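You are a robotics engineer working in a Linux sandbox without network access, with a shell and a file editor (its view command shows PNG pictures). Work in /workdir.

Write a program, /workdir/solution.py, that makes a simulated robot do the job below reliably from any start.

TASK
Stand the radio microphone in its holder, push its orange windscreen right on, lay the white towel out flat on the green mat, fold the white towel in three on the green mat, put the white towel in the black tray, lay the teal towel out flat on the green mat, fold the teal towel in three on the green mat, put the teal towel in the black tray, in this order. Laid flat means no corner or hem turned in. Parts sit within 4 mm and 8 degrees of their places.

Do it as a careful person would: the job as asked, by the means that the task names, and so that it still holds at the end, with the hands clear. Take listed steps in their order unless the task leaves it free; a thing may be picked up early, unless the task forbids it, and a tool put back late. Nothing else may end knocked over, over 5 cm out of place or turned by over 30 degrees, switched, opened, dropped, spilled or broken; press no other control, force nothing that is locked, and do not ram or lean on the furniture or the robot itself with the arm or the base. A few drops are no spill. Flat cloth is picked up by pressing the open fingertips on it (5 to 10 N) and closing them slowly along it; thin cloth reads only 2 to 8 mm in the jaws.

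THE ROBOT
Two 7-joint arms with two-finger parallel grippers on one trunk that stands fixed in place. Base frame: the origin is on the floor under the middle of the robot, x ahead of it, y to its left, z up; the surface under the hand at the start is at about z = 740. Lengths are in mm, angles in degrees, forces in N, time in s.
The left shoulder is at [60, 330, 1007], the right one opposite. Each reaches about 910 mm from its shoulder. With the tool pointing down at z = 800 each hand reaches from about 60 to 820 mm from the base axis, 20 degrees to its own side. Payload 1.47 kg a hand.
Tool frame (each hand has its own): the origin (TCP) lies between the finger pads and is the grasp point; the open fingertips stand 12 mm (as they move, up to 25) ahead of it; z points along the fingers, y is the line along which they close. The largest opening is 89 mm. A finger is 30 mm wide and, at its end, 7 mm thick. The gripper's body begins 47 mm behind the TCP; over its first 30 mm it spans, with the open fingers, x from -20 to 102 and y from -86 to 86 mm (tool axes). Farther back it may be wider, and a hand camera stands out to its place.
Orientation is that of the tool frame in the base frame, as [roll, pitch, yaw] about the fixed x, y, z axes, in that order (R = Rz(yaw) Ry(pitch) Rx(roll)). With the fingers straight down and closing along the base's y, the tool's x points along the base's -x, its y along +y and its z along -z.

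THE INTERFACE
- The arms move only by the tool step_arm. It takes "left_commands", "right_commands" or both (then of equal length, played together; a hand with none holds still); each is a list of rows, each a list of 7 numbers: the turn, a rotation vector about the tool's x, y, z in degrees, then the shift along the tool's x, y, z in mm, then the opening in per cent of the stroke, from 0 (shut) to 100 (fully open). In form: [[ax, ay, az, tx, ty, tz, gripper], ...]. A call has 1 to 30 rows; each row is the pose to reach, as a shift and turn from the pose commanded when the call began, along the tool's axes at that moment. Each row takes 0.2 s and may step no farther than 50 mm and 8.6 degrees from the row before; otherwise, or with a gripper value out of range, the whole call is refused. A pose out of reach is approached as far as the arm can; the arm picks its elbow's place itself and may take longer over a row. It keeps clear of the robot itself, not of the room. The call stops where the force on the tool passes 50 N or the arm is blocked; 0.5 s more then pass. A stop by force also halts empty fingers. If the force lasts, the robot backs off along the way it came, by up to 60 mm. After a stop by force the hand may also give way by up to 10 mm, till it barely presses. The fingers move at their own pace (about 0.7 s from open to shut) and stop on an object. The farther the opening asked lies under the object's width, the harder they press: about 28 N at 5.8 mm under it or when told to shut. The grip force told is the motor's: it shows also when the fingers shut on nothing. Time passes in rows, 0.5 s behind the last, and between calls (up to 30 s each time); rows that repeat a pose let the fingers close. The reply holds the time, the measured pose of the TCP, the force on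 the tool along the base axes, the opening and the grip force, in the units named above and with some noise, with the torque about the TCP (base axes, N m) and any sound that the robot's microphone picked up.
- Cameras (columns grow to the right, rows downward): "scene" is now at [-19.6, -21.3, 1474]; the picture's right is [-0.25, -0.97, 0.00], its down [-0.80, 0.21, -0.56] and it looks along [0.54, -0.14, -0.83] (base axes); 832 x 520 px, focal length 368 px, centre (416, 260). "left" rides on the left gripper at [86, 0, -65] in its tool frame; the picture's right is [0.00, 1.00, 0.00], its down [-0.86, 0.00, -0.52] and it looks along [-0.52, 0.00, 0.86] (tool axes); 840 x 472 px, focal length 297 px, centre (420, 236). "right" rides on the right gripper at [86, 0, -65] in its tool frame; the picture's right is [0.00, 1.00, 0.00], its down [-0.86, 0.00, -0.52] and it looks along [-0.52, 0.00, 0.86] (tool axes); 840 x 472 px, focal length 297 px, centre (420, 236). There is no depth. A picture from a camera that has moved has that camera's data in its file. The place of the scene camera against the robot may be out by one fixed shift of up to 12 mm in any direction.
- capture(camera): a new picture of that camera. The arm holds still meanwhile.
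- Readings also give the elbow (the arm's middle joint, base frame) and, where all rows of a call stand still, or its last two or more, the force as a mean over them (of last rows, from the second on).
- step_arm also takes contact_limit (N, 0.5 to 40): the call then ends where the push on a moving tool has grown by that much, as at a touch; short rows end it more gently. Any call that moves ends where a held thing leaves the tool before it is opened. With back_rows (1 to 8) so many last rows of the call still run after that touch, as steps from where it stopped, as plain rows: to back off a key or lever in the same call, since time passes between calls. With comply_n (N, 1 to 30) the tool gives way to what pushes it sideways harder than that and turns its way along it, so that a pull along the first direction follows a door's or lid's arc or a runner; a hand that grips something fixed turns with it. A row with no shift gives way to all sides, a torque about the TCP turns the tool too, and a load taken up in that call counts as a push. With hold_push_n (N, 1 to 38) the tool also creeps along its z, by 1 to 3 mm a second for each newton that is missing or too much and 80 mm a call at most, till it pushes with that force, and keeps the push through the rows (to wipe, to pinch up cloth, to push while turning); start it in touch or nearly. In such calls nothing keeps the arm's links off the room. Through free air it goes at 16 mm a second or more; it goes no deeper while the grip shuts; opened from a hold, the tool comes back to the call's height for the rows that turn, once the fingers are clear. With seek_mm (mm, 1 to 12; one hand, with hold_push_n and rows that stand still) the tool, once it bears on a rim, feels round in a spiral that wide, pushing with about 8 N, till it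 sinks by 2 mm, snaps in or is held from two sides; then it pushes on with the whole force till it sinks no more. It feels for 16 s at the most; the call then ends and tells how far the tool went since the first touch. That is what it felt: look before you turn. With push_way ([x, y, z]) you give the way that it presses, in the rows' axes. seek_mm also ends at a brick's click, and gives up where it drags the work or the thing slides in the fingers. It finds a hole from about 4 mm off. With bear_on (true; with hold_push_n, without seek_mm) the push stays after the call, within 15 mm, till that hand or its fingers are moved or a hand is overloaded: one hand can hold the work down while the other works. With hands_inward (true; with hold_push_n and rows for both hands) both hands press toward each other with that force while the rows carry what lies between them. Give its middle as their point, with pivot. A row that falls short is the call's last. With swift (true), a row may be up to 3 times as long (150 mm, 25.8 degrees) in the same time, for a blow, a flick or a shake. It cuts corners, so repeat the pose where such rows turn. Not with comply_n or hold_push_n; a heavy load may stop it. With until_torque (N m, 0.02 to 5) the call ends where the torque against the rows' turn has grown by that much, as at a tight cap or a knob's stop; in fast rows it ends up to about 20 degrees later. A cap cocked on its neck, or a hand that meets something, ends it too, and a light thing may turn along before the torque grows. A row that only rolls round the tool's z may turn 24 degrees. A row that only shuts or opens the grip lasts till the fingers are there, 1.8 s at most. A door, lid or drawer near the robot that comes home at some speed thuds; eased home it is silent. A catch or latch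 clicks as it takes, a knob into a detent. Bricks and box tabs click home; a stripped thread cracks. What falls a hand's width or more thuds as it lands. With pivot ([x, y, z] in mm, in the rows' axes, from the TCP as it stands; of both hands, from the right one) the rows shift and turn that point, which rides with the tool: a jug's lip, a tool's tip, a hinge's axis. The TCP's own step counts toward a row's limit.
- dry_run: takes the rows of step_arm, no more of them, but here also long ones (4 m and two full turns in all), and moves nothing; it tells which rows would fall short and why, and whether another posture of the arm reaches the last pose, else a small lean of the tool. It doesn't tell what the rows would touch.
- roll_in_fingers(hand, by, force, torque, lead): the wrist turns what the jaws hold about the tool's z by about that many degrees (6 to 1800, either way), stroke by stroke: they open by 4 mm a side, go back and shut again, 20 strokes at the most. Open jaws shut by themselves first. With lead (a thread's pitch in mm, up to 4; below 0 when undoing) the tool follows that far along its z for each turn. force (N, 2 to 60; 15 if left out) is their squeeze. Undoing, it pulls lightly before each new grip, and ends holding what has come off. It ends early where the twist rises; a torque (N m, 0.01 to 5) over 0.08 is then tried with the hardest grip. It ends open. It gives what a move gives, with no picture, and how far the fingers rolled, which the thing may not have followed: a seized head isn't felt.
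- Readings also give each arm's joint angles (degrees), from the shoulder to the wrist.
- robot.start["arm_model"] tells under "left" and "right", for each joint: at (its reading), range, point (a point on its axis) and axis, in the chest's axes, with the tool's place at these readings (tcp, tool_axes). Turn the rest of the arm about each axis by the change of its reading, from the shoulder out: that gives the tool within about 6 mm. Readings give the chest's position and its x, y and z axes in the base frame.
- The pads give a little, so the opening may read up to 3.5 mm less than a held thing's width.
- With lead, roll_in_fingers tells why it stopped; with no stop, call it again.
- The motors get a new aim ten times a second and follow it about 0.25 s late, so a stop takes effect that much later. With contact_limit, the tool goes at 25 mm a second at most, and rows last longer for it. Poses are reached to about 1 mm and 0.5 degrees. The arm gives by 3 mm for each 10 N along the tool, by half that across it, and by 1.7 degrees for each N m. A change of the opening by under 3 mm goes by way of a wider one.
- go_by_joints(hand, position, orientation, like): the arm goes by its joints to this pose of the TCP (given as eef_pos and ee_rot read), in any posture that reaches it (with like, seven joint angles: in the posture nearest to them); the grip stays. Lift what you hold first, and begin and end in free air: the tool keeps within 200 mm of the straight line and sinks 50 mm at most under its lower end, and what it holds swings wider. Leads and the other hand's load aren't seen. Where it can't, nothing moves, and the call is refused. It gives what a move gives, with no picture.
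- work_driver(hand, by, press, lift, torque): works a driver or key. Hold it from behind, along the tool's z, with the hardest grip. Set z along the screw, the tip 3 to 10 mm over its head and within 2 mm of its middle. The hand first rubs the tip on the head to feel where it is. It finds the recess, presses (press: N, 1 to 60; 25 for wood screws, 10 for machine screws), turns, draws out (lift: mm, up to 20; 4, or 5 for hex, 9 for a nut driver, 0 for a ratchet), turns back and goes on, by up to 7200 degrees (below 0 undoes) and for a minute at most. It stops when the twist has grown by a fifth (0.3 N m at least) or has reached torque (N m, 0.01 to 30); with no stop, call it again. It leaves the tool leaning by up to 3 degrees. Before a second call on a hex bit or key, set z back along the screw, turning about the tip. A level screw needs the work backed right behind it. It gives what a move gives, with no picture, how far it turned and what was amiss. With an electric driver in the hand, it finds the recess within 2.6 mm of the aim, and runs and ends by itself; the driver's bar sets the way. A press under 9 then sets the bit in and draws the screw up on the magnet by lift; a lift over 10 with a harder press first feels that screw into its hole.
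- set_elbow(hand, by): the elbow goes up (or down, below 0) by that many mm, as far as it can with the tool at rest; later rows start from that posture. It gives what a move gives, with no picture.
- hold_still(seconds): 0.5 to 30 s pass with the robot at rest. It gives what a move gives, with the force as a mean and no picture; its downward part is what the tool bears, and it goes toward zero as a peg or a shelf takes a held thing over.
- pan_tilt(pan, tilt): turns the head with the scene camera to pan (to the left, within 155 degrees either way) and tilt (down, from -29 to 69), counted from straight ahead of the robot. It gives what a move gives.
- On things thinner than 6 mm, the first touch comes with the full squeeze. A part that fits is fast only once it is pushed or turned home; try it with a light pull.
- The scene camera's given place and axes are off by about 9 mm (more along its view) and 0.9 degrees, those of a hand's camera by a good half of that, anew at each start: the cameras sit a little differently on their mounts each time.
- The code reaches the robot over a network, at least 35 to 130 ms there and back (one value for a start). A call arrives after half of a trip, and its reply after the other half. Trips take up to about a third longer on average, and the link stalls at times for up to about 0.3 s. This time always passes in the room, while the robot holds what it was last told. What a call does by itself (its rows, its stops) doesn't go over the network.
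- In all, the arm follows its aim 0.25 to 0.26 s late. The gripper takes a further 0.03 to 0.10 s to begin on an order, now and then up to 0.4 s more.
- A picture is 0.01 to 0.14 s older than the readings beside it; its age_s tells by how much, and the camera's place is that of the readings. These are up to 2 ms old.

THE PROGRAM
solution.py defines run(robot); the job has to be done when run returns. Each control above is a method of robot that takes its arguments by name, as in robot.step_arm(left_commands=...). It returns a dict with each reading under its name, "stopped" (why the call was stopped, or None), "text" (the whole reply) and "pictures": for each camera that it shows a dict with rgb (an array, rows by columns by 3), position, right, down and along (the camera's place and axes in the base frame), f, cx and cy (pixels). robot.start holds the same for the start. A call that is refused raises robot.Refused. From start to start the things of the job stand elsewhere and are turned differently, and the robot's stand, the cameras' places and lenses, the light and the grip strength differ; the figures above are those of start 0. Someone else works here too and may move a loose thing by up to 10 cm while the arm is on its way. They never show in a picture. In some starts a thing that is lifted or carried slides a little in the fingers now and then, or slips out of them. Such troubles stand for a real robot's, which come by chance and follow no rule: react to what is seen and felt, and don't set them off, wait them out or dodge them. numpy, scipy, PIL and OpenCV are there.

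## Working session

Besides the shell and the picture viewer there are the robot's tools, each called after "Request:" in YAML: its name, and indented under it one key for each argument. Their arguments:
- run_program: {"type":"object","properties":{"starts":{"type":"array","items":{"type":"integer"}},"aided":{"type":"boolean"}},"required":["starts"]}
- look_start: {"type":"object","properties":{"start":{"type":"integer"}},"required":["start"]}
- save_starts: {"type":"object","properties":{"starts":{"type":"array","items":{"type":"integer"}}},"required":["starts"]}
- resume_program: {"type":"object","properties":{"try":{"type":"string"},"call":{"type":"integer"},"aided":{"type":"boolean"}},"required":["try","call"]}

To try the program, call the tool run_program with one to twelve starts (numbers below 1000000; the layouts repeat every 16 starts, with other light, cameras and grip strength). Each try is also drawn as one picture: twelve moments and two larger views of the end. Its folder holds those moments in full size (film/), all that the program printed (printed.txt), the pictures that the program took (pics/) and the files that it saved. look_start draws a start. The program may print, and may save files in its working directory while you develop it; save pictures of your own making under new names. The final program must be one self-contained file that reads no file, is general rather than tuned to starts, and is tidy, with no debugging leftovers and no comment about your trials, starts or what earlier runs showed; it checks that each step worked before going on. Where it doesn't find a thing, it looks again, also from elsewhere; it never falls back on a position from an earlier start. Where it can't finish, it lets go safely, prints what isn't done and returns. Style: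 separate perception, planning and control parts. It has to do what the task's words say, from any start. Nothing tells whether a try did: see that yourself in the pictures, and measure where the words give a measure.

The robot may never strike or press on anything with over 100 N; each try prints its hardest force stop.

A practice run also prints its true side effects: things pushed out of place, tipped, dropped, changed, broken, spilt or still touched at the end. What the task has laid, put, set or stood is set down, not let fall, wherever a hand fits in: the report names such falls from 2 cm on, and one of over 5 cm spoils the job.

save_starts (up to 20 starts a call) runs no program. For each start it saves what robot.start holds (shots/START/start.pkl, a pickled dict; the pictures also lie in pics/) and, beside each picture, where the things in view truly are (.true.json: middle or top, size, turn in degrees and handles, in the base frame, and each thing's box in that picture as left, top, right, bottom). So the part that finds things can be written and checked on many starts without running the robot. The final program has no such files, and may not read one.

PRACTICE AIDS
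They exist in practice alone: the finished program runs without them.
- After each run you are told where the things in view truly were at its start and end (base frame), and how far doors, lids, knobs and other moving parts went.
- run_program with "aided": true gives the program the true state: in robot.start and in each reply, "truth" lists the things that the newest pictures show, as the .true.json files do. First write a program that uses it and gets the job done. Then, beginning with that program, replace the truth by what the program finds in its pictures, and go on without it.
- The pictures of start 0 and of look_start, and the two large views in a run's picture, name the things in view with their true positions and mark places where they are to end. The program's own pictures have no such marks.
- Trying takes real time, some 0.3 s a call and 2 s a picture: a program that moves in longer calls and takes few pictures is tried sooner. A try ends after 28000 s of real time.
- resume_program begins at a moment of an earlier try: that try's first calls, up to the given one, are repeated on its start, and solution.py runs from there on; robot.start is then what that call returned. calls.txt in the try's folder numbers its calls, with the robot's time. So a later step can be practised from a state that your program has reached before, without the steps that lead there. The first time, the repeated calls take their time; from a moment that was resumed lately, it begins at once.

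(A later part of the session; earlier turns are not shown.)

```bash
cd /workdir && sed -n 330,900p solution.py
```

```text
    """Pixels on the rim of the green area, as rows of (column, row, mat axis, place on that axis)."""
    green = opened(closed(mat_coloured(view), 3), 3)
    pixels = np.argwhere(green & grown(~green, 1))[::15, ::-1]
    local = mat.to_local(view.on_level(pixels, TABLE_Z))
    inset = mat.size / 2 - abs(local)
    axis = inset.argmin(axis=1)
    line = np.sign(np.where(axis == 0, *local.T)) * mat.size[axis] / 2
    return np.column_stack([pixels, axis, line])[(abs(inset.min(axis=1)) < 60) & (inset.max(axis=1) > 70)]


def fine_marks(view, mat):
    """Pixels on the mat's edges and grid lines, in the same form, once the mat is known to a few mm."""
    across, along = np.arange(-8, 8.1, 0.5), np.arange(-15.0, 16, 2)
    greenness = view.smooth[..., 1] - view.smooth[..., 0]
    green, marks = mat_coloured(view), []
    for axis in (0, 1):
        half, other = mat.size[axis] / 2, mat.size[1 - axis] / 2 // 50 * 50
        for line, station in itertools.product([-half, half, *range(-150, 151, 50)], np.arange(25 - other, other, 50)):
            outward = mat.axes[axis] * (np.sign(line) or 1)
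            middle = mat.centre + line * mat.axes[axis] + station * mat.axes[1 - axis]
            places = middle + across[:, None, None] * outward + along[:, None] * mat.axes[1 - axis]
            if not view.shows(places).all():
                continue
            pixels = view.project(places)
            on_mat, brightness = sample(green, pixels).mean(axis=1), sample(view.brightness, pixels)
            if brightness.min() < 40:
                continue
            if abs(line) == half:
                if on_mat[:4].min() < 0.9 or on_mat[-4:].max() > 0.1:
                    continue
                rise = -np.gradient(sample(greenness, pixels).mean(axis=1))
            else:
                rise = brightness.mean(axis=1)
                rise = rise - np.linspace(rise[:4].mean(), rise[-4:].mean(), len(rise))
                if on_mat[[0, -1]].min() < 0.9 or not 3 < rise.max() < 90:
                    continue
            weights = np.maximum(rise - 0.5 * rise.max(), 0)
            offset = np.average(across, weights=weights)
            if np.average((across - offset) ** 2, weights=weights) < 9:
                marks.append([*view.project(middle + offset * outward), axis, line])
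    return np.array(marks).reshape(-1, 4)


def calibrate(views, mat):
    """Fits the mat's place and each camera's mounting error to pictures of the mat."""
    cameras = ("scene",) + HANDS
    spread = np.repeat([[1.0, 12.0], [0.5, 4.0], [0.5, 4.0]], 3, axis=1).ravel()

    def apply(values):
        mounts = dict(zip(cameras, values[3:].reshape(3, 6)))
        for view in views:
            view.remount(mounts[view.camera])
        return Rectangle(at_height(values, TABLE_Z), values[2], MAT_SIZE), mounts

    def misfit(values, all_marks):
        trial, _ = apply(values)
        errors = [values[3:] / spread]
        for view, marks in zip(views, all_marks):
            local = trial.to_local(view.on_level(marks[:, :2], TABLE_Z))
            errors.append(np.where(marks[:, 2] == 0, *local.T) - marks[:, 3])
        return np.concatenate(errors)

    values = np.r_[mat.centre[:2], mat.yaw, np.zeros(18)]
    for find_marks in (rough_marks, fine_marks, fine_marks):
        mat, _ = apply(values)
        all_marks = [find_marks(view, mat) for view in views]
        values = least_squares(misfit, values, args=(all_marks,), loss="soft_l1", x_scale="jac").x
    return apply(values)


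def colour_cast(view, mat):
    """Redness and blueness of the grey table round the mat."""
    places = Patch.around(mat.centre, mat.size + 70, step=4).places()
    ring = places[(mat.margin(places) < -10) & view.shows(places)]
    redness, blueness, brightness = (sample(image, view.project(ring))
                                     for image in (view.redness, view.blueness, view.brightness))
    grey = (brightness > 70) & (abs(redness) < 0.2)
    return np.median(redness[grey]), np.median(blueness[grey])


# ----------------------------------------------------------------------------
# Perception: towels and the tray
# ----------------------------------------------------------------------------

CLOTH_Z = TABLE_Z + 3
TRAY_SIZE = np.array([250.0, 350.0])
TRAY_FLOOR = TABLE_Z + 4
TRAY_RIM = TABLE_Z + 25


def towel_likeness(view, colour, mat, tray):
    """Above zero where a pixel has the towel's colour."""
    if colour == "teal":
        return np.minimum.reduce([view.blueness + 0.17, 0.2 - view.blueness, -0.3 - view.redness])
    pixels = np.moveaxis(np.indices(view.brightness.shape)[::-1], 0, -1)
    yellowness = -cv2.GaussianBlur(view.blueness, (0, 0), 0.8)
    unlike_ground = 3 * (yellowness - np.interp(view.brightness, [170, 215, 240], [0.055, 0.035, -0.03]))
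    unlike_ground[mat.margin(view.on_level(pixels, TABLE_Z)) > 4] = 1.0
    before_tray = np.maximum(*(tray.margin(view.on_level(pixels, z)) for z in (TRAY_FLOOR + 6, TRAY_RIM))) > 3
    greys = view.brightness[before_tray & (view.redness > -0.18)]
    if len(greys):
        lighter_than_tray = np.clip(1.55 * np.percentile(greys, 25), 85, 160)
        unlike_ground[before_tray] = view.brightness[before_tray] / lighter_than_tray - 1
    return np.minimum.reduce([view.redness + 0.18, 0.25 - view.redness, (view.brightness - 32) / 100, unlike_ground])


def cloth_footprint(views, colour, mat, tray, patch):
    """Where on the patch all views see the colour, and for each view how deep inside it each place lies."""
    depths, votes = [], 0
    for view in views:
        likeness = towel_likeness(view, colour, mat, tray)
        if view.camera in HANDS:
            likeness[FINGER_ROW:] = np.nan
        above = view.from_above(likeness, patch, CLOTH_Z)
        cloth = ndimage.binary_fill_holes(closed(above > 0, 2))
        unseen = np.isnan(above)
        depths.append(np.where(unseen, np.nan, depth_inside(cloth | unseen) * patch.step))
        votes = votes + (cloth & ~unseen)
    return ~np.any(np.array(depths) < 0, axis=0) & (votes >= min(2, len(views))), depths


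@dataclass
class Hem:
    """The outline from a corner on, for as long as it runs smoothly."""
    places: np.ndarray
    inward: np.ndarray
    heights: np.ndarray

    @property
    def length(self):
        return Outline.SPACING * (len(self.places) - 1)

    def at(self, distance):
        index = int(np.clip(distance / Outline.SPACING, 0, len(self.places) - 1))
        return self.places[index], self.inward[index]


@dataclass
class Corner:
    place: np.ndarray
    inward: np.ndarray
    angle: float
    bluntness: float
    height: float
    hems: tuple

    @property
    def trust(self):
        """From 0 to 1: how much this looks like a single one of the towel's own corners."""
        shortest = min(hem.length for hem in self.hems)
        doubt = (((self.angle - 91) / 17) ** 2 + (max(self.bluntness - 2, 0) / 3) ** 2
                 + (max(self.height - 3, 0) / 12) ** 2 + (max(45 - shortest, 0) / 25) ** 2)
        return float(np.exp(-doubt))


class Outline:
    """A towel's footprint, cut from views that look at it from different sides.

    Along a hem that lies on the table the views agree; at a raised fold they part.
    """

    SPACING = 2.0

    def __init__(self, views, patch, depths, mask, other_cloth):
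        self.patch, self.mask, self.other_cloth = patch, mask, other_cloth
        cells = np.argwhere(mask)
        self.centre = patch.place(cells.mean(axis=0))
        self.coverage = len(cells) * patch.step ** 2 / TOWEL_SIDE ** 2
        self.places = self._trace(patch, mask)
        self.box = Rectangle.enclosing(self.places)
        self.tangents = unit(np.roll(self.places, -4, axis=0) - np.roll(self.places, 4, axis=0))
        self.inward = np.cross(UP, self.tangents)
        self.heights = self._edge_heights(views, depths)
        self.corners = self._find_corners()

    @classmethod
    def find(cls, views, colour, mat, tray, patch):
        footprint, depths = cloth_footprint(views, colour, mat, tray, patch)
        parts = [part for part in blobs(opened(footprint, 2), 6000 / patch.step ** 2)
                 if part[:, 0].sum() * patch.step < 200]       # not the cream wall on the right
        if not parts:
            return None
        other_cloth = cloth_footprint(views, "teal" if colour == "white" else "white", mat, tray, patch)[0]
        return cls(views, patch, depths, ndimage.binary_fill_holes(parts[0]), opened(other_cloth, 6))

    def _trace(self, patch, mask):
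        """Evenly spaced places round the mask, counterclockwise from above."""
        contours, _ = cv2.findContours(mask.astype(np.uint8), cv2.RETR_EXTERNAL, cv2.CHAIN_APPROX_NONE)
        ring = patch.place(max(contours, key=len)[:, 0, ::-1])
        if np.cross(ring, np.roll(ring, -1, axis=0))[:, 2].sum() < 0:
            ring = ring[::-1]
        ring = ndimage.gaussian_filter1d(ring, 1.2, axis=0, mode="wrap")
        ring = np.vstack([ring, ring[:1]])
        run = np.r_[0, np.cumsum(norm(np.diff(ring, axis=0)))]
        stations = np.arange(0, run[-1], self.SPACING)
        return np.column_stack([np.interp(stations, run, column) for column in ring.T])

    def _edge_heights(self, views, depths):
        """How high the cloth stands at each place of the outline, by parallax."""
        overhangs = np.array([self.patch.read(depth, self.places) for depth in depths]).T
        slopes = np.array([np.sum(self.inward * (view.pose.p - self.places), axis=1) / (view.pose.p[2] - TABLE_Z)
                           for view in views]).T
        heights = np.full(len(self.places), np.inf)
        for a, b in itertools.permutations(range(len(views)), 2):
            lever = slopes[:, b] - slopes[:, a]
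            height = np.abs(overhangs[:, b] - overhangs[:, a]) / np.maximum(lever, 0.35)
            heights = np.fmin(heights, np.where(lever > 0.35, height, np.nan))
        return np.where(np.isfinite(heights), heights, 6.0)

    def _find_corners(self):
        count, corners = len(self.places), []
        ahead, behind = (unit(np.roll(self.places, -12 * way, axis=0) - self.places) for way in (1, -1))
        bend = (180 - angle_between(ahead, behind)) * np.sign(np.cross(ahead, behind)[:, 2])
        for index in np.flatnonzero((bend > 42) & (bend == ndimage.maximum_filter1d(bend, 19, mode="wrap"))):
            flanks = [(index + way * np.arange(3, 15)) % count for way in (1, -1)]
            middles = [self.places[flank].mean(axis=0) for flank in flanks]
            ways = [unit(np.polyfit(np.arange(12), self.places[flank], 1)[0]) for flank in flanks]
            along = np.linalg.lstsq(np.column_stack([ways[0], -ways[1]]), middles[1] - middles[0], rcond=None)[0]
            apex = middles[0] + along[0] * ways[0]
            bluntness = norm(self.places - apex).min()
            height = np.mean([np.median(self.heights[flank]) for flank in flanks])
            corners.append(Corner(apex if bluntness < 5 else self.places[index], unit(sum(ways)),
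                                  angle_between(*ways), bluntness, height,
                                  (self._hem(index, 1), self._hem(index, -1))))
        return corners

    def _hem(self, index, way):
        order = (index + way * np.arange(int(1.05 * TOWEL_SIDE / self.SPACING) + 12)) % len(self.places)
        tangents = self.tangents[order]
        kinks = np.r_[np.zeros(11), angle_between(tangents[6:-10], tangents[16:])]
        ends = np.flatnonzero((kinks > 27) | (angle_between(tangents[:len(kinks)], tangents[9]) > 55) & (kinks > 0))
        last = ends[0] + np.argmax(kinks[ends[0]:ends[0] + 9]) if len(ends) else len(kinks)
        order = order[:min(last, int(1.02 * TOWEL_SIDE / self.SPACING)) + 1]
        inward = self.inward[order[np.clip(np.arange(len(order)), 6, len(order) - 6)]]
        return Hem(self.places[order], unit(ndimage.uniform_filter1d(inward, 11, axis=0)), self.heights[order])

    def fitted_box(self):
        """The rectangle through the middle of the outline's four sides."""
        box = self.box
        for _ in range(2):
            local = box.to_local(self.places)
            lines = np.zeros((2, 2, 2))
            for axis, end in itertools.product((0, 1), (0, 1)):
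                side = local[(abs(local[:, 1 - axis]) < 0.4 * box.size[1 - axis])
                             & ((1 - 2 * end) * self.inward @ box.axes[axis] > 0.6)]
                if len(side) < 5:
                    return box
                lines[axis, end] = np.polyfit(side[:, 1 - axis], side[:, axis], 1)
            slope = np.average([-lines[0, :, 0].mean(), lines[1, :, 0].mean()], weights=box.size[::-1] ** 2)
            box = Rectangle(box.to_base(lines[:, :, 1].mean(axis=1)), box.yaw + np.degrees(np.arctan(slope)),
                            np.abs(lines[:, 1, 1] - lines[:, 0, 1]))
        return box

    def is_rectangle(self, least, most, slack):
        """Whether the footprint is a whole rectangle with sides between `least` and `most`."""
        box = self.fitted_box()
        corners = box.to_base(np.array([[1, 1], [1, -1], [-1, 1], [-1, -1]]) * box.size / 2)
        missing = max(norm(self.places - corner).min() for corner in corners)
        return bool(np.all(box.size >= least) and np.all(box.size <= most)
                    and np.abs(box.margin(self.places)).max() < slack and missing < 1.4 * slack)


def find_tray(view):
    """The tray, by the thin dark line of its rim."""
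    patch = Patch.around([420, 330], np.array([720, 960]), step=3)
    shade = np.log(view.from_above(view.brightness, patch, TRAY_RIM - 10, outside=100) + 10)
    lines = np.minimum(cv2.morphologyEx(shade, cv2.MORPH_BLACKHAT, disc(6)), 0.6)
    stencil = Patch.around([0, 0], 444, step=3).places()
    best, tray = 0.2, None
    for yaw in np.arange(-60.0, 61, 1.5):
        rim = np.exp(-((Rectangle(TABLE_Z * UP, yaw, TRAY_SIZE).margin(stencil) - 2) / 4) ** 2)
        match = cv2.filter2D(lines, -1, (rim / rim.sum()).astype(np.float32), borderType=cv2.BORDER_CONSTANT)
        if match.max() > best:
            best = match.max()
            tray = Rectangle(patch.place(np.unravel_index(match.argmax(), match.shape)), yaw, TRAY_SIZE)
    return tray


# ----------------------------------------------------------------------------
# Perception: microphone, holder and windscreen, which are all round about one axis
# ----------------------------------------------------------------------------

# Profiles: (height above the foot, radius)
HOLDER = np.array([(0, 39.5), (2, 40), (8, 40), (10, 38.5), (10.1, 21), (50.5, 21), (52, 20)])
MICROPHONE = np.array([(0, 13), (2, 15), (184, 15), (190, 11)], float)
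WINDSCREEN = np.array([(0, 17.2), (1.5, 19.8), (5, 21.6), (13, 23.7), (24, 25.2), (33, 25.2), (44, 22.7),
                       (51, 17.8), (55, 11.3), (57, 3)])
BAND_AT = 106.0          # the middle of the microphone's orange band, from its tail
SOCKET_FLOOR = 14.0      # the microphone stands this far above the holder's foot
COVER_DEPTH = 40.5       # the windscreen goes this far over the microphone's head
BOARD_SIZE = np.array([150.0, 230.0])
BOARD_TOP = TABLE_Z + 9


@dataclass
class Part:
    foot: np.ndarray
    axis: np.ndarray
    profile: np.ndarray

    def at(self, height):
        return self.foot + height * self.axis

    @property
    def length(self):
        return self.profile[-1, 0]

    @property
    def centre(self):
        return self.at(self.length / 2)

    @property
    def top(self):
        return self.at(self.length)

    @property
    def tilt(self):
        return angle_between(self.axis, UP)

    @property
    def frame(self):
        return Pose(self.foot, tool_axes(self.axis, np.eye(3)[np.argmin(abs(self.axis))]))

    def shifted(self, by):
        return Part(self.foot + by, self.axis, self.profile)

    def upright_within(self, degrees):
        """Exactly upright if it leans by less than that: it then stands on its flat foot."""
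        return Part(self.centre - self.length / 2 * UP, UP, self.profile) if self.tilt < degrees else self

    def carried(self, start, end):
        """Where it is after the hand that holds it has gone from one pose to another."""
        return Part(end.to_base(start.to_tool(self.foot)), end.R @ start.R.T @ self.axis, self.profile)

    def rings(self, spacing=4.0, count=48):
        """Places on its surface, ring by ring from the foot up."""
        heights = np.union1d(self.profile[:, 0], np.arange(0, self.length, spacing))
        radii = np.interp(heights, *self.profile.T)
        spokes = np.array([heading(angle) for angle in np.arange(count) * 360 / count]) @ self.frame.R.T
        return self.foot + heights[:, None, None] * self.axis + radii[:, None, None] * spokes

    def extent(self, directions):
        """How far it reaches along each direction."""
        along = (directions @ self.axis)[:, None]
        across = np.sqrt(np.maximum(1 - along ** 2, 0))
        return directions @ self.foot + np.max(along * self.profile[:, 0] + across * self.profile[:, 1], axis=1)


def orangeness(view):
    """Above zero on the windscreen and on the microphone's band."""
    return np.minimum(view.redness - 0.2, -0.33 - view.blueness)


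def darkness(view):
    return (view.brightness < 62) & (abs(view.redness) < 0.11)


def agreed(views, masks, patch, z):
    """Where on a level all views that look there, and at least two, have their mask set."""
    above = np.array([view.from_above(np.where(view.blind, np.nan, mask), patch, z)
                      for view, mask in zip(views, masks)])
    return ~np.any(above < 0.5, axis=0) & (np.sum(above > 0.5, axis=0) >= 2)


def silhouette_edges(view, part, reach):
    """Places on the part's silhouette, with the outward normal and the nearest strong edge of the picture."""
    rings = part.rings()
    pixels = view.project(rings)
    low = pixels.min(axis=(0, 1)) - 3
    canvas = np.zeros(np.minimum(pixels.max(axis=(0, 1)) - low + 4, 1500).astype(int)[::-1], np.uint8)
    for pair in zip(pixels, pixels[1:]):
        cv2.fillConvexPoly(canvas, cv2.convexHull(np.round(np.vstack(pair) - low).astype(np.int32)), 1)
    contours, _ = cv2.findContours(canvas, cv2.RETR_EXTERNAL, cv2.CHAIN_APPROX_NONE)
    if not contours:
        return np.zeros((0, 3)), np.zeros((0, 2)), np.zeros((0, 2))
    contour = ndimage.gaussian_filter1d(max(contours, key=len)[:, 0] + low, 2.0, axis=0, mode="wrap")
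    normals = unit(np.roll(contour, -1, axis=0) - np.roll(contour, 1, axis=0))[:, ::-1] * [-1, 1]
    every = slice(None, None, max(2, len(contour) // 90))
    contour, normals, pixels = contour[every], normals[every], pixels.reshape(-1, 2)
    outside = contour + 12 * normals
    nearest = np.argmin(norm(pixels - outside[:, None]) + 0.2 * norm(pixels - contour[:, None]), axis=1)
    places, pixels = rings.reshape(-1, 3)[nearest], pixels[nearest]
    span = max(2.5, reach * view.focal / norm(part.centre - view.pose.p))
    offsets = np.arange(-span - 1, span + 1.1, 0.5)
    probes = pixels[:, None] + offsets[:, None] * normals[:, None]
    red, green, blue = (np.gradient(sample(view.smooth[..., channel], probes), axis=1) for channel in range(3))
    change = np.sqrt(green ** 2 + 4 * (red - blue) ** 2)
    if part.profile is HOLDER:
        change = np.maximum(green, 0)
    peak = np.argmax((change * np.exp(-(offsets / span) ** 2))[:, 2:-2], axis=1) + 2
    near = np.abs(np.arange(len(offsets)) - peak[:, None]) <= 4
    strength = np.max(change * near, axis=1)
    weights = np.maximum(change - 0.6 * strength[:, None], 1e-9) * near
    edges = pixels + (weights @ offsets / weights.sum(axis=1))[:, None] * normals
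    edges[strength < 1.2] = np.nan
    visible = view.shows(places, margin=span + 2) & (sample(view.blind, probes[:, abs(offsets) < 4]).max(axis=1) == 0)
    return places[visible], normals[visible], edges[visible]


def fit_to_edges(part, views, reaches=(14, 11, 9, 6, 4, 2.5, 2.5), jaws=None):
    """Moves the part till its silhouettes lie on edges of the pictures. Also gives the share that does.

    `jaws` is the pose of a hand that holds the part midway between its fingers.
    """
    for reach in reaches:
        matches = [(view, *silhouette_edges(view, part, reach)) for view in views]
        start = Pose(part.centre, part.frame.R)
        centred = np.array([part.centre] * 2 if part.profile is WINDSCREEN else [part.foot, part.top])

        def moved(values):
            return Pose(start.p + values[:3], start.R @ turn(np.r_[values[3:], 0]))

        def misfit(values):
            end = moved(values)
            errors = [values / 30, jaws.to_tool(end.to_base(start.to_tool(centred)))[:, 1] if jaws else np.zeros(2)]
            for view, places, normals, edges in matches:
                pixels = np.sum((view.project(end.to_base(start.to_tool(places))) - edges) * normals, axis=1)
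                errors.append(np.nan_to_num(pixels, nan=9) * min(1, norm(start.p - view.pose.p) / view.focal))
            return np.concatenate(errors)

        result = least_squares(misfit, np.zeros(5), loss="cauchy", f_scale=reach / 3)
        part = part.carried(start, moved(result.x))
    return part, np.sum(np.abs(result.fun[7:]) < 1.0) / max(len(result.fun) - 7, 40)


def tangent_planes(view, likeness, place, radius):
    """Normals of planes through the camera that touch the coloured patch around `place`."""
    middle = unit(place - view.pose.p)
    size = int(min(300, 5 * radius * view.focal / max((place - view.pose.p) @ view.pose.R[:, 2], 40)))
    steps = np.arange(-size, size + 1) / 2
    pixels = view.project(place) + np.stack(np.meshgrid(steps, steps), axis=-1)
    aside = norm(np.cross(view.rays(pixels), place - view.pose.p))
    coloured = opened((sample(likeness, pixels) > 0) & (aside < 1.6 * radius), size // 20)
    patches = [patch for patch in blobs(coloured, 200) if aside[patch].min() < radius / 2]
    if not patches or not view.shows(place):
        return np.zeros((0, 3))
    rim = pixels[patches[0] & ~ndimage.binary_erosion(patches[0])]
    rays = view.rays(rim)
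    sides = np.array([heading(angle) for angle in range(0, 360, 8)]) @ tool_axes(middle, view.pose.R[:, 0]).T
    spreads = (rays @ sides.T) / (rays @ middle)[:, None]
    outermost = spreads.argmax(axis=0)
    whole = view.shows(view.pose.p + 100 * rays[outermost], 2) & (sample(grown(view.blind, 2), rim[outermost]) == 0)
    return unit(sides - spreads.max(axis=0)[:, None] * middle)[whole]


def fit_windscreen(views, centre, axes):
    """The windscreen near `centre` that best fits its orange silhouettes, trying each of `axes`; or None."""
    planes = [tangent_planes(view, orangeness(view), centre, 34) for view in views]
    if sum(len(normals) > 20 for normals in planes) < 2:
        return None
    normals = np.vstack(planes)
    eyes = np.repeat([view.pose.p for view in views], [len(part) for part in planes], axis=0)
    sharpness = 250 / np.maximum(norm(eyes - centre), 200)

    def placed(values):
        return Part(values[:3] - 28.5 * unit(values[3:]), unit(values[3:]), WINDSCREEN)

    def misfit(values):
        beyond = placed(values).extent(normals) - np.sum(normals * eyes, axis=1)
        return np.r_[sharpness * beyond, norm(values[3:]) - 30]

    best = min((least_squares(misfit, np.r_[centre, 30 * axis], loss="cauchy", f_scale=0.7, max_nfev=25)
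                for axis in axes), key=lambda result: result.cost)
    return placed(best.x) if np.median(np.abs(best.fun)) < 1.0 else None


def find_windscreen(views, patch):
    spots = blobs(opened(agreed(views, [orangeness(view) > 0 for view in views], patch, TABLE_Z + 32), 5), 120)
    axes = unit([corner for corner in itertools.product((-1, 0, 1), repeat=3) if np.abs(corner).sum() % 2])
    guesses = (fit_windscreen(views, patch.place(np.argwhere(spot).mean(axis=0), TABLE_Z + 32), axes) for spot in spots)
    windscreen = best_fit(filter(None, guesses), views)
    return windscreen and windscreen.upright_within(6)


def best_fit(guesses, views, least_share=0.5, jaws=None):
    """The best of the fits that start from these guesses, or None if none is good."""
    best = None
    for guess in guesses:
        part, share = fit_to_edges(guess, views, jaws=jaws)
        if share > least_share:
            best, least_share = part, share
        if share > 0.75:
            break
    return best


def with_neighbours(part, *ways):
    return [part] + [part.shifted(step * way) for way in ways for step in (-12, 12)]


def is_still_there(part, views):
    seen = best_fit([part], views, 0.35)
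    return seen is not None and norm(seen.centre - part.centre) < 7


def find_held(expected, jaws, views):
    """A held part: as expected unless the pictures clearly show that it has slid; None if they do not show it."""
    seen = best_fit(with_neighbours(expected, jaws.R[:, 0], jaws.R[:, 2]), views, 0.35, jaws)
    if seen is None:
        return None
    if expected.profile is WINDSCREEN:      # too round, between the fingers, to tell its axis
        seen = expected.shifted(seen.centre - expected.centre)
    aside = norm(np.cross([seen.foot - expected.foot, seen.centre - expected.centre], expected.axis)).max()
    return seen if aside > 2 or norm(seen.foot - expected.foot) > 4 else expected


def find_holder(views, patch):
    dark = agreed(views, [closed(darkness(view), 4) for view in views], patch, TABLE_Z + 20)
    spot = np.subtract(*(cv2.GaussianBlur(dark.astype(np.float32), (0, 0), size / patch.step) for size in (20, 50)))
    peaks = np.argwhere((spot > 0.15) & (spot == ndimage.maximum_filter(spot, int(80 / patch.step))))
    peaks = sorted(peaks, key=lambda cell: -spot[tuple(cell)])[:4]
    holder = best_fit([guess for cell in peaks for guess in
                       with_neighbours(Part(patch.place(cell, TABLE_Z + 7), UP, HOLDER), AHEAD, LEFT)], views, 0.6)
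    return holder and holder.upright_within(3)


def shows_band(microphone, views):
    """Whether most views have the orange band, between two grey stretches, where it belongs."""
    votes = []
    for view in views:
        facing = unit(np.cross(np.cross(microphone.axis, view.pose.p - microphone.centre), microphone.axis))
        places = microphone.at(BAND_AT + np.arange(-30, 31, 2)[:, None]) + 15 * facing
        pixels = view.project(places)
        if view.shows(places).all() and not sample(view.blind, pixels).any():
            warmth = sample(view.redness - view.blueness, pixels)
            grey = np.r_[warmth[:5], warmth[-7:-3]]
            votes.append(warmth[13:18].max() > grey.max() + 0.25 and np.abs(grey).max() < 0.35)
    return 2 * sum(votes) > len(votes)


def find_lying_microphone(views, patch):
    """The microphone by its orange band, with the dark head on one side and the light body on the other."""
    z = BOARD_TOP + 13
    ways = np.array([heading(angle) for angle in range(0, 360, 3)])
    body, head = (np.linspace(*ends, 10)[:, None, None] * ways for ends in ((-90, 30), (55, 78)))
    guesses = []
    for spot in blobs(agreed(views, [grown(orangeness(view) > 0, 6) for view in views], patch, z + 14), 15):
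        band = patch.place(np.argwhere(spot).mean(axis=0), z)
        scores = np.zeros(len(ways))
        for view in views:
            light, dark = (np.log(sample(view.brightness, view.project(band + places + 6 * UP)) + 5).mean(axis=0)
                           for places in (body, head))
            tint = sample(np.hypot(view.redness, view.blueness), view.project(band + body + 6 * UP))
            scores += np.minimum(light - dark, 0.7) - 6 * np.minimum(tint, 0.15).mean(axis=0)
        scores = ndimage.gaussian_filter1d(scores, 1.5, mode="wrap")
        guesses += [(scores[index], Part(band - BAND_AT * ways[index], ways[index], MICROPHONE))
                    for index in np.flatnonzero(scores == ndimage.maximum_filter1d(scores, 15, mode="wrap"))]
    fits = (best_fit([guess], views) for _, guess in sorted(guesses, key=lambda guess: -guess[0])[:4])
    return next((fit for fit in fits if fit and shows_band(fit, views)), None)


def find_standing_microphone(views, holder):
    guess = Part(holder.at(SOCKET_FLOOR), holder.axis, MICROPHONE)
    if not shows_band(guess, views):
        return None
    seen = best_fit([guess], [view.without(holder.rings()) for view in views], 0.35)
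    return seen and (guess if norm(np.cross(seen.top - guess.top, guess.axis)) < 2.5 else
                     seen.shifted(((guess.foot - seen.foot) @ seen.axis) * seen.axis))


def find_board(views, patch):
    """The blue board that the microphone lay on."""
    blue = [(abs(view.redness + 0.15) < 0.07) & (view.blueness > 0.02) for view in views]
    votes = sum(view.from_above(mask, patch, BOARD_TOP, outside=0) > 0.5 for view, mask in zip(views, blue))
    parts = blobs(closed(opened(votes >= 2, 2), 12), 12000 / patch.step ** 2)
    if not parts:
        return None
    found = Rectangle.enclosing(patch.place(np.argwhere(parts[0])))
    return Rectangle(found.centre, found.yaw, BOARD_SIZE[::1 if found.size[0] < found.size[1] else -1])
```

```bash
cd /workdir && sed -n 900,1420p solution.py
```

```text
@dataclass
class Kit:
    """The microphone's parts, as far as they have been found."""
    holder: Part = None
    microphone: Part = None
    windscreen: Part = None
    board: Rectangle = None

    @property
    def parts(self):
        return [self.holder, self.microphone, self.windscreen]

    @property
    def missing(self):
        return [name for name, thing in vars(self).items() if thing is None]

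    def _is_over_holder(self, part, height, slack):
        offset = part.foot - self.holder.at(height)
        return abs(offset @ self.holder.axis) < slack and norm(offset) < 5 + height / 30

    def is_covered(self):
        return self._is_over_holder(self.windscreen, SOCKET_FLOOR + self.microphone.length - COVER_DEPTH, 3.5)

    def stands(self):
        return self.is_covered() or self.microphone.tilt < 20 and self._is_over_holder(self.microphone, SOCKET_FLOOR, 4)

    def complete_from(self, views, patch):
        self.board = self.board or find_board(views, patch)
        self.holder = self.holder or find_holder(views, patch)
        self.microphone = (self.microphone or self.holder and find_standing_microphone(views, self.holder)
                           or find_lying_microphone(views, patch))
        if self.microphone and self.microphone.tilt < 30 and not self.windscreen:
            self.windscreen = fit_windscreen(views, self.microphone.top, [self.microphone.axis])
        self.windscreen = self.windscreen or find_windscreen(views, patch)


# ----------------------------------------------------------------------------
# Planning: what the arms can reach
# ----------------------------------------------------------------------------

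class Chain:
    """Kinematics of one arm; predicts how it follows a list of tool poses."""

    def __init__(self, model, chest_position, chest_axes):
        chest = np.array(chest_axes, float).T
        self.reference = np.array(model["at"], float)
        self.axes = unit(np.array(model["axis"]) @ chest.T)
        self.points = np.array(model["point"]) @ chest.T + chest_position
        self.tool = Pose(chest @ model["tcp"] + chest_position,
                         turn(turn_vector(chest @ np.array(model["tool_axes"]).T)))
        self.low, self.high = (np.array(model["range"], float) + [4, -4]).T
        self.low[3], self.high[3] = 30.0, 179.0      # the elbow is never quite straight
        self.high[5] = 135.0                         # the gripper keeps off the forearm
        self.shoulder = self.points[0]

    def forward(self, joints):
        R, t, points, axes = np.eye(3), np.zeros(3), [], []
        turns = turn(self.axes * (joints - self.reference)[:, None])
        for T, axis, point in zip(turns, self.axes, self.points):
            points.append(R @ point + t)
            axes.append(R @ axis)
            t = t + R @ (point - T @ point)
            R = R @ T
        return Pose(R @ self.tool.p + t, R @ self.tool.R), np.array(points), np.array(axes)

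    def solve(self, goal, joints):
        """The joint angles nearest to `joints` that reach `goal`, or None."""
        for _ in range(25):
            pose, points, axes = self.forward(joints)
            error = np.r_[(goal.p - pose.p) / 300, np.radians(turn_vector(goal.R @ pose.R.T))]
            if norm(error) < 3e-3:
                return joints
            J = np.vstack([np.cross(axes, pose.p - points).T / 300, axes.T])
            step = self._damped_step(J, error)
            stuck = np.where(step > 0, joints >= self.high, joints <= self.low)
            if stuck.any():
                step = self._damped_step(J * ~stuck, error)
            joints = np.clip(joints + step / max(1, np.abs(step).max() / 20), self.low, self.high)
        return None

    @staticmethod
    def _damped_step(J, error):
        return np.degrees(J.T @ np.linalg.solve(J @ J.T + 2e-3 * np.eye(6), error))

    def posture(self, goal):
        """Plain joint angles, with the elbow up and the wrist not flipped, that reach `goal`; or None."""
        found = []
        for pitch in (60, -40):
            seed = np.array([azimuth(goal.backed(250).p - self.shoulder) * self.axes[0, 2], 25, 0, 110, 0, pitch, 0])
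            pose, _, axes = self.forward(seed)
            seed[6] = np.clip(roll_between(pose, goal) * axes[6] @ pose.R[:, 2], -165, 165)
            found.append(self.solve(goal, seed))
        return min((joints for joints in found if joints is not None),
                   key=lambda joints: np.abs(joints[[2, 4]]).sum(), default=None)

    def follow(self, poses, joints):
        for pose in poses:
            joints = self.solve(pose, joints)
            if joints is None:
                break
        return joints

    def route(self, start, goals, joints, empty=False):
        """For each leg its extra roll, and the last joints; or None.

        An empty hand rolls the long way round where that leaves the arm less twisted.
        """
        rolls = []
        for goal in goals:
            whole, ends = turn_vector(start.R.T @ goal.R), {}
            for extra in [0.0] + ([-360.0 * np.sign(whole[2])] if empty and abs(whole[2]) > 30 else []):
                count = int(max(norm(goal.p - start.p) / 60, abs(norm(whole) - abs(extra)) / 12)) + 1
                end = self.follow(between(start, goal, np.arange(1, count + 1) / count, extra), joints)
                if end is not None and abs(end[6]) < max(163, abs(joints[6]) + 1):
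                    ends[extra] = end
                    if self.twist(end) < max(180, self.twist(joints)):
                        break
            if not ends:
                return None
            rolls.append(min(ends, key=lambda extra: self.twist(ends[extra]) + abs(extra) / 10))
            start, joints = goal, ends[rolls[-1]]
        return rolls, joints

    @staticmethod
    def twist(joints):
        return np.abs(joints[::2]).sum()


def look_pose(eye, target, camera_side):
    """The pose from which the hand camera at `eye` sees `target` in the part that the fingers leave free."""
    R = tool_axes(target - eye, camera_side) @ turn([0, 16, 0])
    return Pose(eye - R @ HAND_CAMERA, R)


def leaning(pose, shoulder):
    """The pose, then ever more leaning ones with the fingertips at the same place."""
    outward = level(pose.p - shoulder)
    axis = np.cross(unit(outward), UP)
    yield pose
    for lean in (4, 8, 12, 17, 22, 27, 32, 38, 45):
        tilted = pose.turned(axis * (lean if norm(outward) > 400 else -lean), pose.tip)
        yield tilted.shifted(12 * np.sin(np.radians(lean)) * UP)


# ----------------------------------------------------------------------------
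# Planning: where to take a towel and how to move it
# ----------------------------------------------------------------------------

CORNER_INSET = 20.0
TUBS_AHEAD = 180.0               # the tubs on either side begin this far ahead of the mat's middle
LOW = TABLE_Z + TIP + 7          # height of the TCP with the fingertips just above a layer or two of cloth
CURTAIN = TABLE_Z + TIP + 305    # with the towel hanging free from two corners
DANGLE = TABLE_Z + TIP + 440     # with it hanging free from one


@dataclass
class Pinch:
    """One finger comes down outside `edge`, the other `bite` inside it."""
    edge: np.ndarray
    inward: np.ndarray
    bite: float = 38.0
    width: float = 42.0
    dip: float = 0.0         # degrees by which the outer finger stands lower

    @property
    def middle(self):
        return self.edge + (self.bite - self.width / 2) * self.inward

    def poses(self):
        """The hand just above the cloth, with its camera to either side."""
        for side in (90, -90):
            pose = Pose(at_height(self.middle, LOW + 0.4 * self.dip), pointing_down(azimuth(self.inward) + side))
            yield pose.turned(self.dip * np.cross(self.inward, UP), pose.tip)

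    def has_room(self, pose, outline, mat, tray):
        """Whether the fingers land on the table, off the tray's rim and other cloth, clear of tubs and walls."""
        corners = pose.to_base(box_corners(hand_boxes(self.width)))
        fingers, (ahead, aside) = corners[[0, 2]], np.moveaxis(mat.to_local(corners), -1, 0)
        return bool(abs(mat.to_local(fingers)[..., 0] + 30).max() < 215 and abs(tray.margin(fingers)).min() > 14
                    and not outline.patch.read(outline.other_cloth, fingers).any()
                    and np.all(abs(aside) < np.where(ahead > TUBS_AHEAD, 340, 750)))


def hand_clearance(first, second):
    """The room between two nearly shut hands at these poses."""
    boxes = hand_boxes(30.0)
    lattice = np.moveaxis(np.mgrid[0:1:4j, 0:1:4j, 0:1:4j], 0, -1).reshape(-1, 1, 3)
    local = second.to_tool(first.to_base(boxes[:, 0] + lattice * (boxes[:, 1] - boxes[:, 0]))).reshape(-1, 1, 3)
    return norm(local - np.clip(local, boxes[:, 0], boxes[:, 1])).min()


def centre_of(pinches):
    return np.mean([pinch.middle for pinch in pinches], axis=0)


def hand_choices(pinches, mat):
    """The ways to give the pinches to the hands."""
    if len(pinches) == 1:
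        return [{"left" if pinches[0].edge[1] > mat.centre[1] + 230 else "right": pinches[0]}]
    orders = itertools.permutations(sorted(pinches, key=lambda pinch: -pinch.edge[1]))
    return [dict(zip(HANDS, order)) for order in orders if order[0].edge[1] > order[1].edge[1] - 60]


def tip_pinch(outline, place):
    """A pinch at a point that sticks out of the outline."""
    cloth = outline.patch.place(np.argwhere(outline.mask)[::7])
    return Pinch(place, unit(cloth[norm(cloth - place) < 50].mean(axis=0) - place), 48.0, 48.0)


def hem_trust(hem):
    return np.interp(np.mean(hem.heights < 5), [0.2, 0.7], [0.3, 1.0])


def two_hand_options(outline):
    """(promise, pinches) for each way to lift the towel with both hands.

    Two neighbouring corners open it fully. A corner with a long piece of its hem, or with
    a place beside the opposite corner, leaves a whole hem in the open for the next lift.
    """
    corners = [corner for corner in outline.corners if corner.trust > 0.1]
    for corner, hem in ((corner, hem) for corner in corners for hem in corner.hems):
        trust = corner.trust ** 0.5 * hem_trust(hem)
        if hem.length >= 175:
            yield (trust * np.interp(hem.length, [175, 260, 290], [0.55, 0.85, 1.0]),
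                   [Pinch(*hem.at(CORNER_INSET)), Pinch(*hem.at(hem.length - CORNER_INSET))])
        far = outline.places[np.argmax(norm(outline.places - corner.place))]
        if hem.length >= 55 and norm(far - corner.place) > 325:
            far_trust = max([0.6] + [other.trust for other in corners if norm(other.place - far) < 25])
            yield (trust * far_trust * np.interp(hem.length, [55, 110], [0.35, 0.6]),
                   [Pinch(*hem.at(min(hem.length - 15, 125))), tip_pinch(outline, far)])
    for first, second in itertools.permutations(corners, 2):
        line, hems = second.place - first.place, (first.hems[0], second.hems[1])
        skew = max(angle_between(hem.at(30)[0] - hem.places[0], way * line) for hem, way in zip(hems, (1, -1)))
        yield ((first.trust * second.trust) ** 0.5 * np.interp(skew, [20, 65], [1, 0])
               * np.interp(norm(line), [150, 170, 280, 312, 320], [0, 0.7, 1.1, 1.1, 0]),
               [Pinch(*hem.at(CORNER_INSET)) for hem in hems])


def one_hand_options(outline):
    """(promise, pinches) for hanging the towel from one place, best a corner."""
    reach = norm(outline.places - outline.centre)
    for corner in outline.corners:
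        yield (0.1 + 0.1 * corner.trust ** 0.5 * norm(corner.place - outline.centre) / reach.max(),
               [Pinch(corner.place, corner.inward, 48.0, 48.0)])
    for index in np.flatnonzero(reach == ndimage.maximum_filter1d(reach, 25, mode="wrap")):
        yield 0.125 * reach[index] / reach.max(), [tip_pinch(outline, outline.places[index])]


def side_pinches(outline, box, axis, end, stations, **shape):
    """Pinches on one side of a rectangular outline, at `stations` along that side."""
    inward = -end * box.axes[axis]
    side = outline.places[outline.inward @ inward > 0.5]
    along = box.to_local(side)[:, 1 - axis]
    return [Pinch(side[np.argmin(abs(along - station))], inward, **shape) for station in stations]


def hanging_way(hand, pose, mat):
    """Hangs the towel from one hand beside the mat, then draws it out across the mat."""
    start = mat.centre + (240 if hand == "left" else -400) * LEFT - 15 * AHEAD
    end = mat.centre - 190 * SIDE[hand] * LEFT - 15 * AHEAD
    trailing = pointing_down(0)
    return [Pose(at_height(0.7 * pose.p + 0.3 * start, 1120), pose.R), Pose(at_height(start, DANGLE), trailing),
            Pose(at_height(0.93 * end + 0.07 * start, LOW + 20), trailing), Pose(at_height(end, LOW + 3), trailing)]


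def spreading_way(hand, pose, pinches, middle):
    """Turns the line between the hands across the mat as they rise, then draws the towel out toward its held edge."""
    line = level(pinches["left"].middle - pinches["right"].middle)
    centre = pinches["right"].middle + line / 2
    twist = wrap(90 - azimuth(line))
    forward = AHEAD * (-1 if (turn(twist * UP) @ sum(pinch.inward for pinch in pinches.values()))[0] > 0 else 1)
    camera = azimuth(pose.R[:, 0]) + twist
    if abs(wrap(camera - 90, 180)) < 50:
        camera -= wrap(camera - 90, 180)
    slack_span = np.clip(norm(line) - 24, min(norm(line), 195), 300)
    way, fractions = [pose.at_height(880)], (1 / 3, 2 / 3, 1)
    for f, rising in zip(fractions, between(way[0], Pose(CURTAIN * UP, pointing_down(camera)), fractions)):
        half = SIDE[hand] * heading(azimuth(line) + f * twist) * (norm(line) + f * (slack_span - norm(line))) / 2
        way.append(Pose(at_height(centre + f * (middle - 195 * forward - centre) + half, rising.p[2]), rising.R))
    return way + [way[-1].shifted(run * forward).at_height(z) for run, z in ((280, LOW + 18), (320, LOW))]


def folding_way(pose, pinch, travel):
    """An arc that brings the pinched hem `travel` inward, once it has sprung flat."""
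    radius, way = travel / 2 - pinch.bite, []
    for angle, rise in ((45, 8), (90, 11), (135, 15), (180, 18)):
        run = travel / 2 - radius * np.cos(np.radians(angle))
        height = TABLE_Z + rise + 0.85 * radius * np.sin(np.radians(angle))
        way.append(tip_pose(at_height(pinch.edge + run * pinch.inward, height), pose.R))
    return way


def stowing_way(pose, strip, tray, slot, mat):
    """Lifts the strip, carries it over its slot in the tray and lowers it; near the tubs the hand leans back."""
    there = pose.turned((tray.yaw - strip.yaw) * UP, strip.centre).shifted(tray.to_base([slot, 0]) - strip.centre)
    cameras = mat.to_local(tray.to_base([[slot + 110, 120], [slot + 110, -120]]))
    there = there.turned(-np.interp(cameras[:, 0].max() - TUBS_AHEAD, [-20, 40], [0, 20]) * LEFT, there.tip)
    return [pose.at_height(860), there.at_height(860), there.at_height(LOW + 8)]


# ----------------------------------------------------------------------------
# Planning: picking up and placing the microphone's parts
# ----------------------------------------------------------------------------

HOVER = 22.0             # a part waits this far above its counterpart
STAND_OFF = 85.0         # the hand waits this far behind a grasp
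SWING_HEIGHT = 900.0     # the arm goes by its joints only above this


@dataclass
class Transfer:
    """How one hand takes a part, lifts it, brings it through `arrival` and lets it go at `release`."""
    hand: str
    width: float
    grasp: Pose
    lift: list
    arrival: list
    release: Pose

    @property
    def entry(self):
        return raised(self.grasp.backed(STAND_OFF))


def raised(pose):
    return pose.at_height(max(pose.p[2], SWING_HEIGHT))


def lifting(grasp):
    return [grasp.shifted(40 * UP), raised(grasp.shifted(-np.clip(grasp.p[0] - 600, 0, 50) * AHEAD))]


def arriving(hover):
    """Comes from nearer and higher, with the fingers no flatter than the arm likes to swing them."""
    flatness = np.clip(angle_between(hover.R[:, 2], -UP) - 55, 0, 15)
    return [hover.turned(flatness * unit(swing(hover.R[:, 2], -UP)), hover.p).shifted(30 * UP - 95 * AHEAD), hover]


def leaving(release):
    backed = release.backed(STAND_OFF)
    return [backed, raised(backed.shifted(40 * UP - np.clip(backed.p[0] - 550, 0, 40) * AHEAD))]


class Room:
    """What stands in the way of a hand that handles `part`."""

    FARTHEST = 950.0

    def __init__(self, part, others, board):
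        self.part, self.board = part, board
        self.places = np.vstack([other.rings(8, 16).reshape(-1, 3) for other in others if other is not part])

    def ground(self, places):
        return np.where(self.board.margin(places) > -3, BOARD_TOP, TABLE_Z)

    def has_space(self, pose, width, margin, held_at=None):
        if held_at:
            part = self.part.carried(held_at, pose)
            radius = min(part.profile[:, 1].max(), part.length / 2)
            if self.distance_to_rod(part.at(radius), part.at(part.length - radius)) < radius + margin:
                return False
        boxes = hand_boxes(width)
        corners, local = pose.to_base(box_corners(boxes)), pose.to_tool(self.places)[:, None]
        return (np.min(corners[..., 2] - self.ground(corners)) > 1 and corners[..., 0].max() < self.FARTHEST
                and norm(local - np.clip(local, boxes[:, 0], boxes[:, 1])).min() > margin)

    def distance_to_rod(self, first, last):
        return norm(self.places - np.linspace(first, last, 12)[:, None]).min()

    def _check_arm(self, chain, joints):
        if joints is None or np.abs(joints[[0, 2, 4]]).max() > 110:
            raise OutOfReach
        elbow, wrist = chain.forward(joints)[1][[3, 5]]
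        if wrist[2] < TABLE_Z + 85 or self.distance_to_rod(elbow, wrist) < 75:
            raise OutOfReach

    def _straight(self, chain, joints, poses, *space):
        """The joints after going through `poses` on straight legs."""
        for start, goal in zip(poses, poses[1:]):
            fractions = np.linspace(1, 0, int(norm(goal.p - start.p) / 30) + 1, endpoint=False)
            route = (all(self.has_space(pose, *space) for pose in between(start, goal, fractions))
                     and chain.route(start, [goal], joints))
            joints = route[1] if route else None
            self._check_arm(chain, joints)
        return joints

    def _swing(self, chain, joints, goal, *space):
        """The joints after going by them to `goal`."""
        end = chain.posture(goal)
        self._check_arm(chain, end)
        if not all(self.has_space(chain.forward(step)[0], *space) for step in np.linspace(joints, end, 12)[1:]):
            raise OutOfReach
        return end

    def first_feasible(self, chains, joints, transfers):
        """The first transfer that an arm can make from these joint angles, or None."""
        lifted = {}
        for transfer in transfers:
            chain, grasp, width = chains[transfer.hand], transfer.grasp, transfer.width
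            key = transfer.hand, width, grasp.p.tobytes(), grasp.R.tobytes()
            if not all(norm(pose.backed(250).p - chain.shoulder) < 730 and self.has_space(pose, width, 4)
                       for pose in (grasp, transfer.release)):
                continue
            try:
                if key not in lifted:
                    lifted[key] = None
                    now = self._swing(chain, joints[transfer.hand], transfer.entry, width, 15)
                    now = self._straight(chain, now, [transfer.entry, grasp.backed(STAND_OFF), grasp], width, 4)
                    lifted[key] = self._straight(chain, now, [grasp] + transfer.lift, width, 2)
                if lifted[key] is not None:
                    now = self._swing(chain, lifted[key], transfer.arrival[0], width, 8, grasp)
                    now = self._straight(chain, now, transfer.arrival, width, 8, grasp)
                    way_out = [transfer.arrival[-1], transfer.release] + leaving(transfer.release)
                    self._straight(chain, now, way_out, width, 4)
                    return transfer
            except OutOfReach:
                continue
        return None


def standing_in(holder):
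    return Part(holder.at(SOCKET_FLOOR), holder.axis, MICROPHONE)


def seated_on(microphone):
    return Part(microphone.at(microphone.length - COVER_DEPTH), microphone.axis, WINDSCREEN)


def placing(grasp, part, goal, facing=None):
    """The hand's pose that brings the part to `goal`, turned about the part's axis to the azimuth `facing`."""
    pose = grasp.turned(swing(part.axis, goal.axis), part.foot).shifted(goal.foot - part.foot)
    if facing is None:
        return pose
    return pose.turned(wrap(facing - azimuth(np.cross(UP, pose.R[:, 1]))) * goal.axis, goal.foot)


def gripping(place, R, lowest):
    """The pose that has `place` well between the pads, with the fingertips no lower than `lowest`."""
    overhang = 15 * abs(R[2, 0]) + 30 * abs(R[2, 1])
    return Pose(place, R).backed(max(10, TIP - (place[2] - lowest - overhang) / max(-R[2, 2], 0.1)))


def microphone_grasps(microphone, leans):
    down = unit(microphone.axis[2] * microphone.axis - UP)
    for roll, width, lean, along in itertools.product((0, 7, -7, 13, -13), (54, 44), leans, (88, 76, 138)):
        R = turn(roll * microphone.axis) @ tool_axes(down, microphone.axis) @ turn([0, -lean, 0])
        place = microphone.at(along)
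        grasp = gripping(place, R, place[2] - 12.5)
        if norm(grasp.p - place) < 21:
            yield grasp, width


def standing_transfers(microphone, holder, shoulder):
    """Takes the lying microphone from above, camera toward its head, and tips it up."""
    outward = azimuth(holder.foot - shoulder)
    for (grasp, width), aside in itertools.product(microphone_grasps(microphone, (20, 15, 5)), (0, 20, -20, 40)):
        release = placing(grasp, microphone, standing_in(holder), outward + aside)
        hover = release.shifted((holder.length - SOCKET_FLOOR + HOVER) * holder.axis)
        yield Transfer("right", width, grasp, lifting(grasp), arriving(hover), release)


def windscreen_grasps(windscreen, shoulder):
    """Grasps across the windscreen's middle with the jaws level, as (pose, lean), the easiest first."""
    outward = azimuth(windscreen.centre - shoulder)
    ways = itertools.product(range(-160, 161, 10), range(-20, 61, 10))
    for aside, lean in sorted(ways, key=lambda way: abs(way[0]) + 1.5 * abs(way[1] - 42)):
        yield gripping(windscreen.centre, pointing_down(outward + aside, lean), windscreen.centre[2] - 22), lean


def covering_transfers(windscreen, microphone, shoulder):
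    outward, goal = azimuth(microphone.top - shoulder), seated_on(microphone)
    for (grasp, _), aside in itertools.product(windscreen_grasps(windscreen, shoulder), (0, 20, -20)):
        toward_camera, sideways, ahead = windscreen.axis @ grasp.R
        if abs(sideways) > (0.3 if windscreen.tilt < 30 else 0.1) or toward_camera < 0.3 or ahead > 0.05:
            continue
        release = placing(grasp, windscreen, goal, outward + aside)
        hover = release.shifted((COVER_DEPTH + HOVER) * microphone.axis)
        yield Transfer("right", 76, grasp, lifting(grasp), arriving(hover), release)


def pressing_transfers(windscreen, shoulder):
    """Takes the windscreen where it sits part of the way on."""
    for grasp, _ in windscreen_grasps(windscreen, shoulder):
        yield Transfer("right", 76, grasp, [], [grasp], grasp)


def staging(hand, width, grasp, release):
    """A transfer to a place on the table, over the low things on it."""
    return Transfer(hand, width, grasp, lifting(grasp), [raised(release)], release)


def windscreen_staging_transfers(windscreen, places, shoulders):
    """Brings the windscreen to a place: upright if it can, else lying so that it is easily taken, else as it is."""
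    for place, wanted, hand in itertools.product(places, (0, 90, windscreen.tilt), reversed(HANDS)):
        outward, handy = azimuth(place - shoulders[hand]), azimuth(place - shoulders["right"])
        for grasp, own_lean in windscreen_grasps(windscreen, shoulders[hand]):
            in_hand = windscreen.axis @ grasp.R
            error, lean = min((abs(angle_between(pointing_down(0, lean) @ in_hand, UP) - wanted)
                               + 0.02 * abs(lean - own_lean), lean) for lean in range(-20, 61, 5))
            for aside in (0, 45, -45, 90, -90, 135, -135) if error < (6 if wanted == 0 else 12) else ():
                R = pointing_down(outward + aside, lean)
                if wanted == 90 and abs(wrap(azimuth(R @ in_hand) - handy)) > 110:
                    continue
                part = windscreen.carried(grasp, Pose(place, R))
                yield staging(hand, 76, grasp, Pose(place + (TABLE_Z + part.extent(-UP[None])[0]) * UP, R))


def microphone_staging_transfers(microphone, places):
    """Lays the microphone down at a place, best with its head to the right."""
    for place, hand, flip, facing in itertools.product(places, reversed(HANDS), (0, 180), (-90, 0, 90)):
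        for grasp, width in microphone_grasps(microphone, (0,)):
            grasp = grasp.turned(flip * grasp.R[:, 2], grasp.p)
            goal = Part(place + 15 * UP - 95 * heading(facing), heading(facing), MICROPHONE)
            turned = grasp.turned(wrap(facing - azimuth(microphone.axis)) * UP, grasp.p)
            yield staging(hand, width, grasp, placing(turned, microphone.carried(grasp, turned), goal))


def stands_well(holder, board, mat):
    """Whether the holder stands level, not across the board's edge, and out of the towels' way."""
    return holder.tilt < 3 and not -38 < board.margin(holder.foot) < 18 and mat.margin(holder.foot) < -15
```

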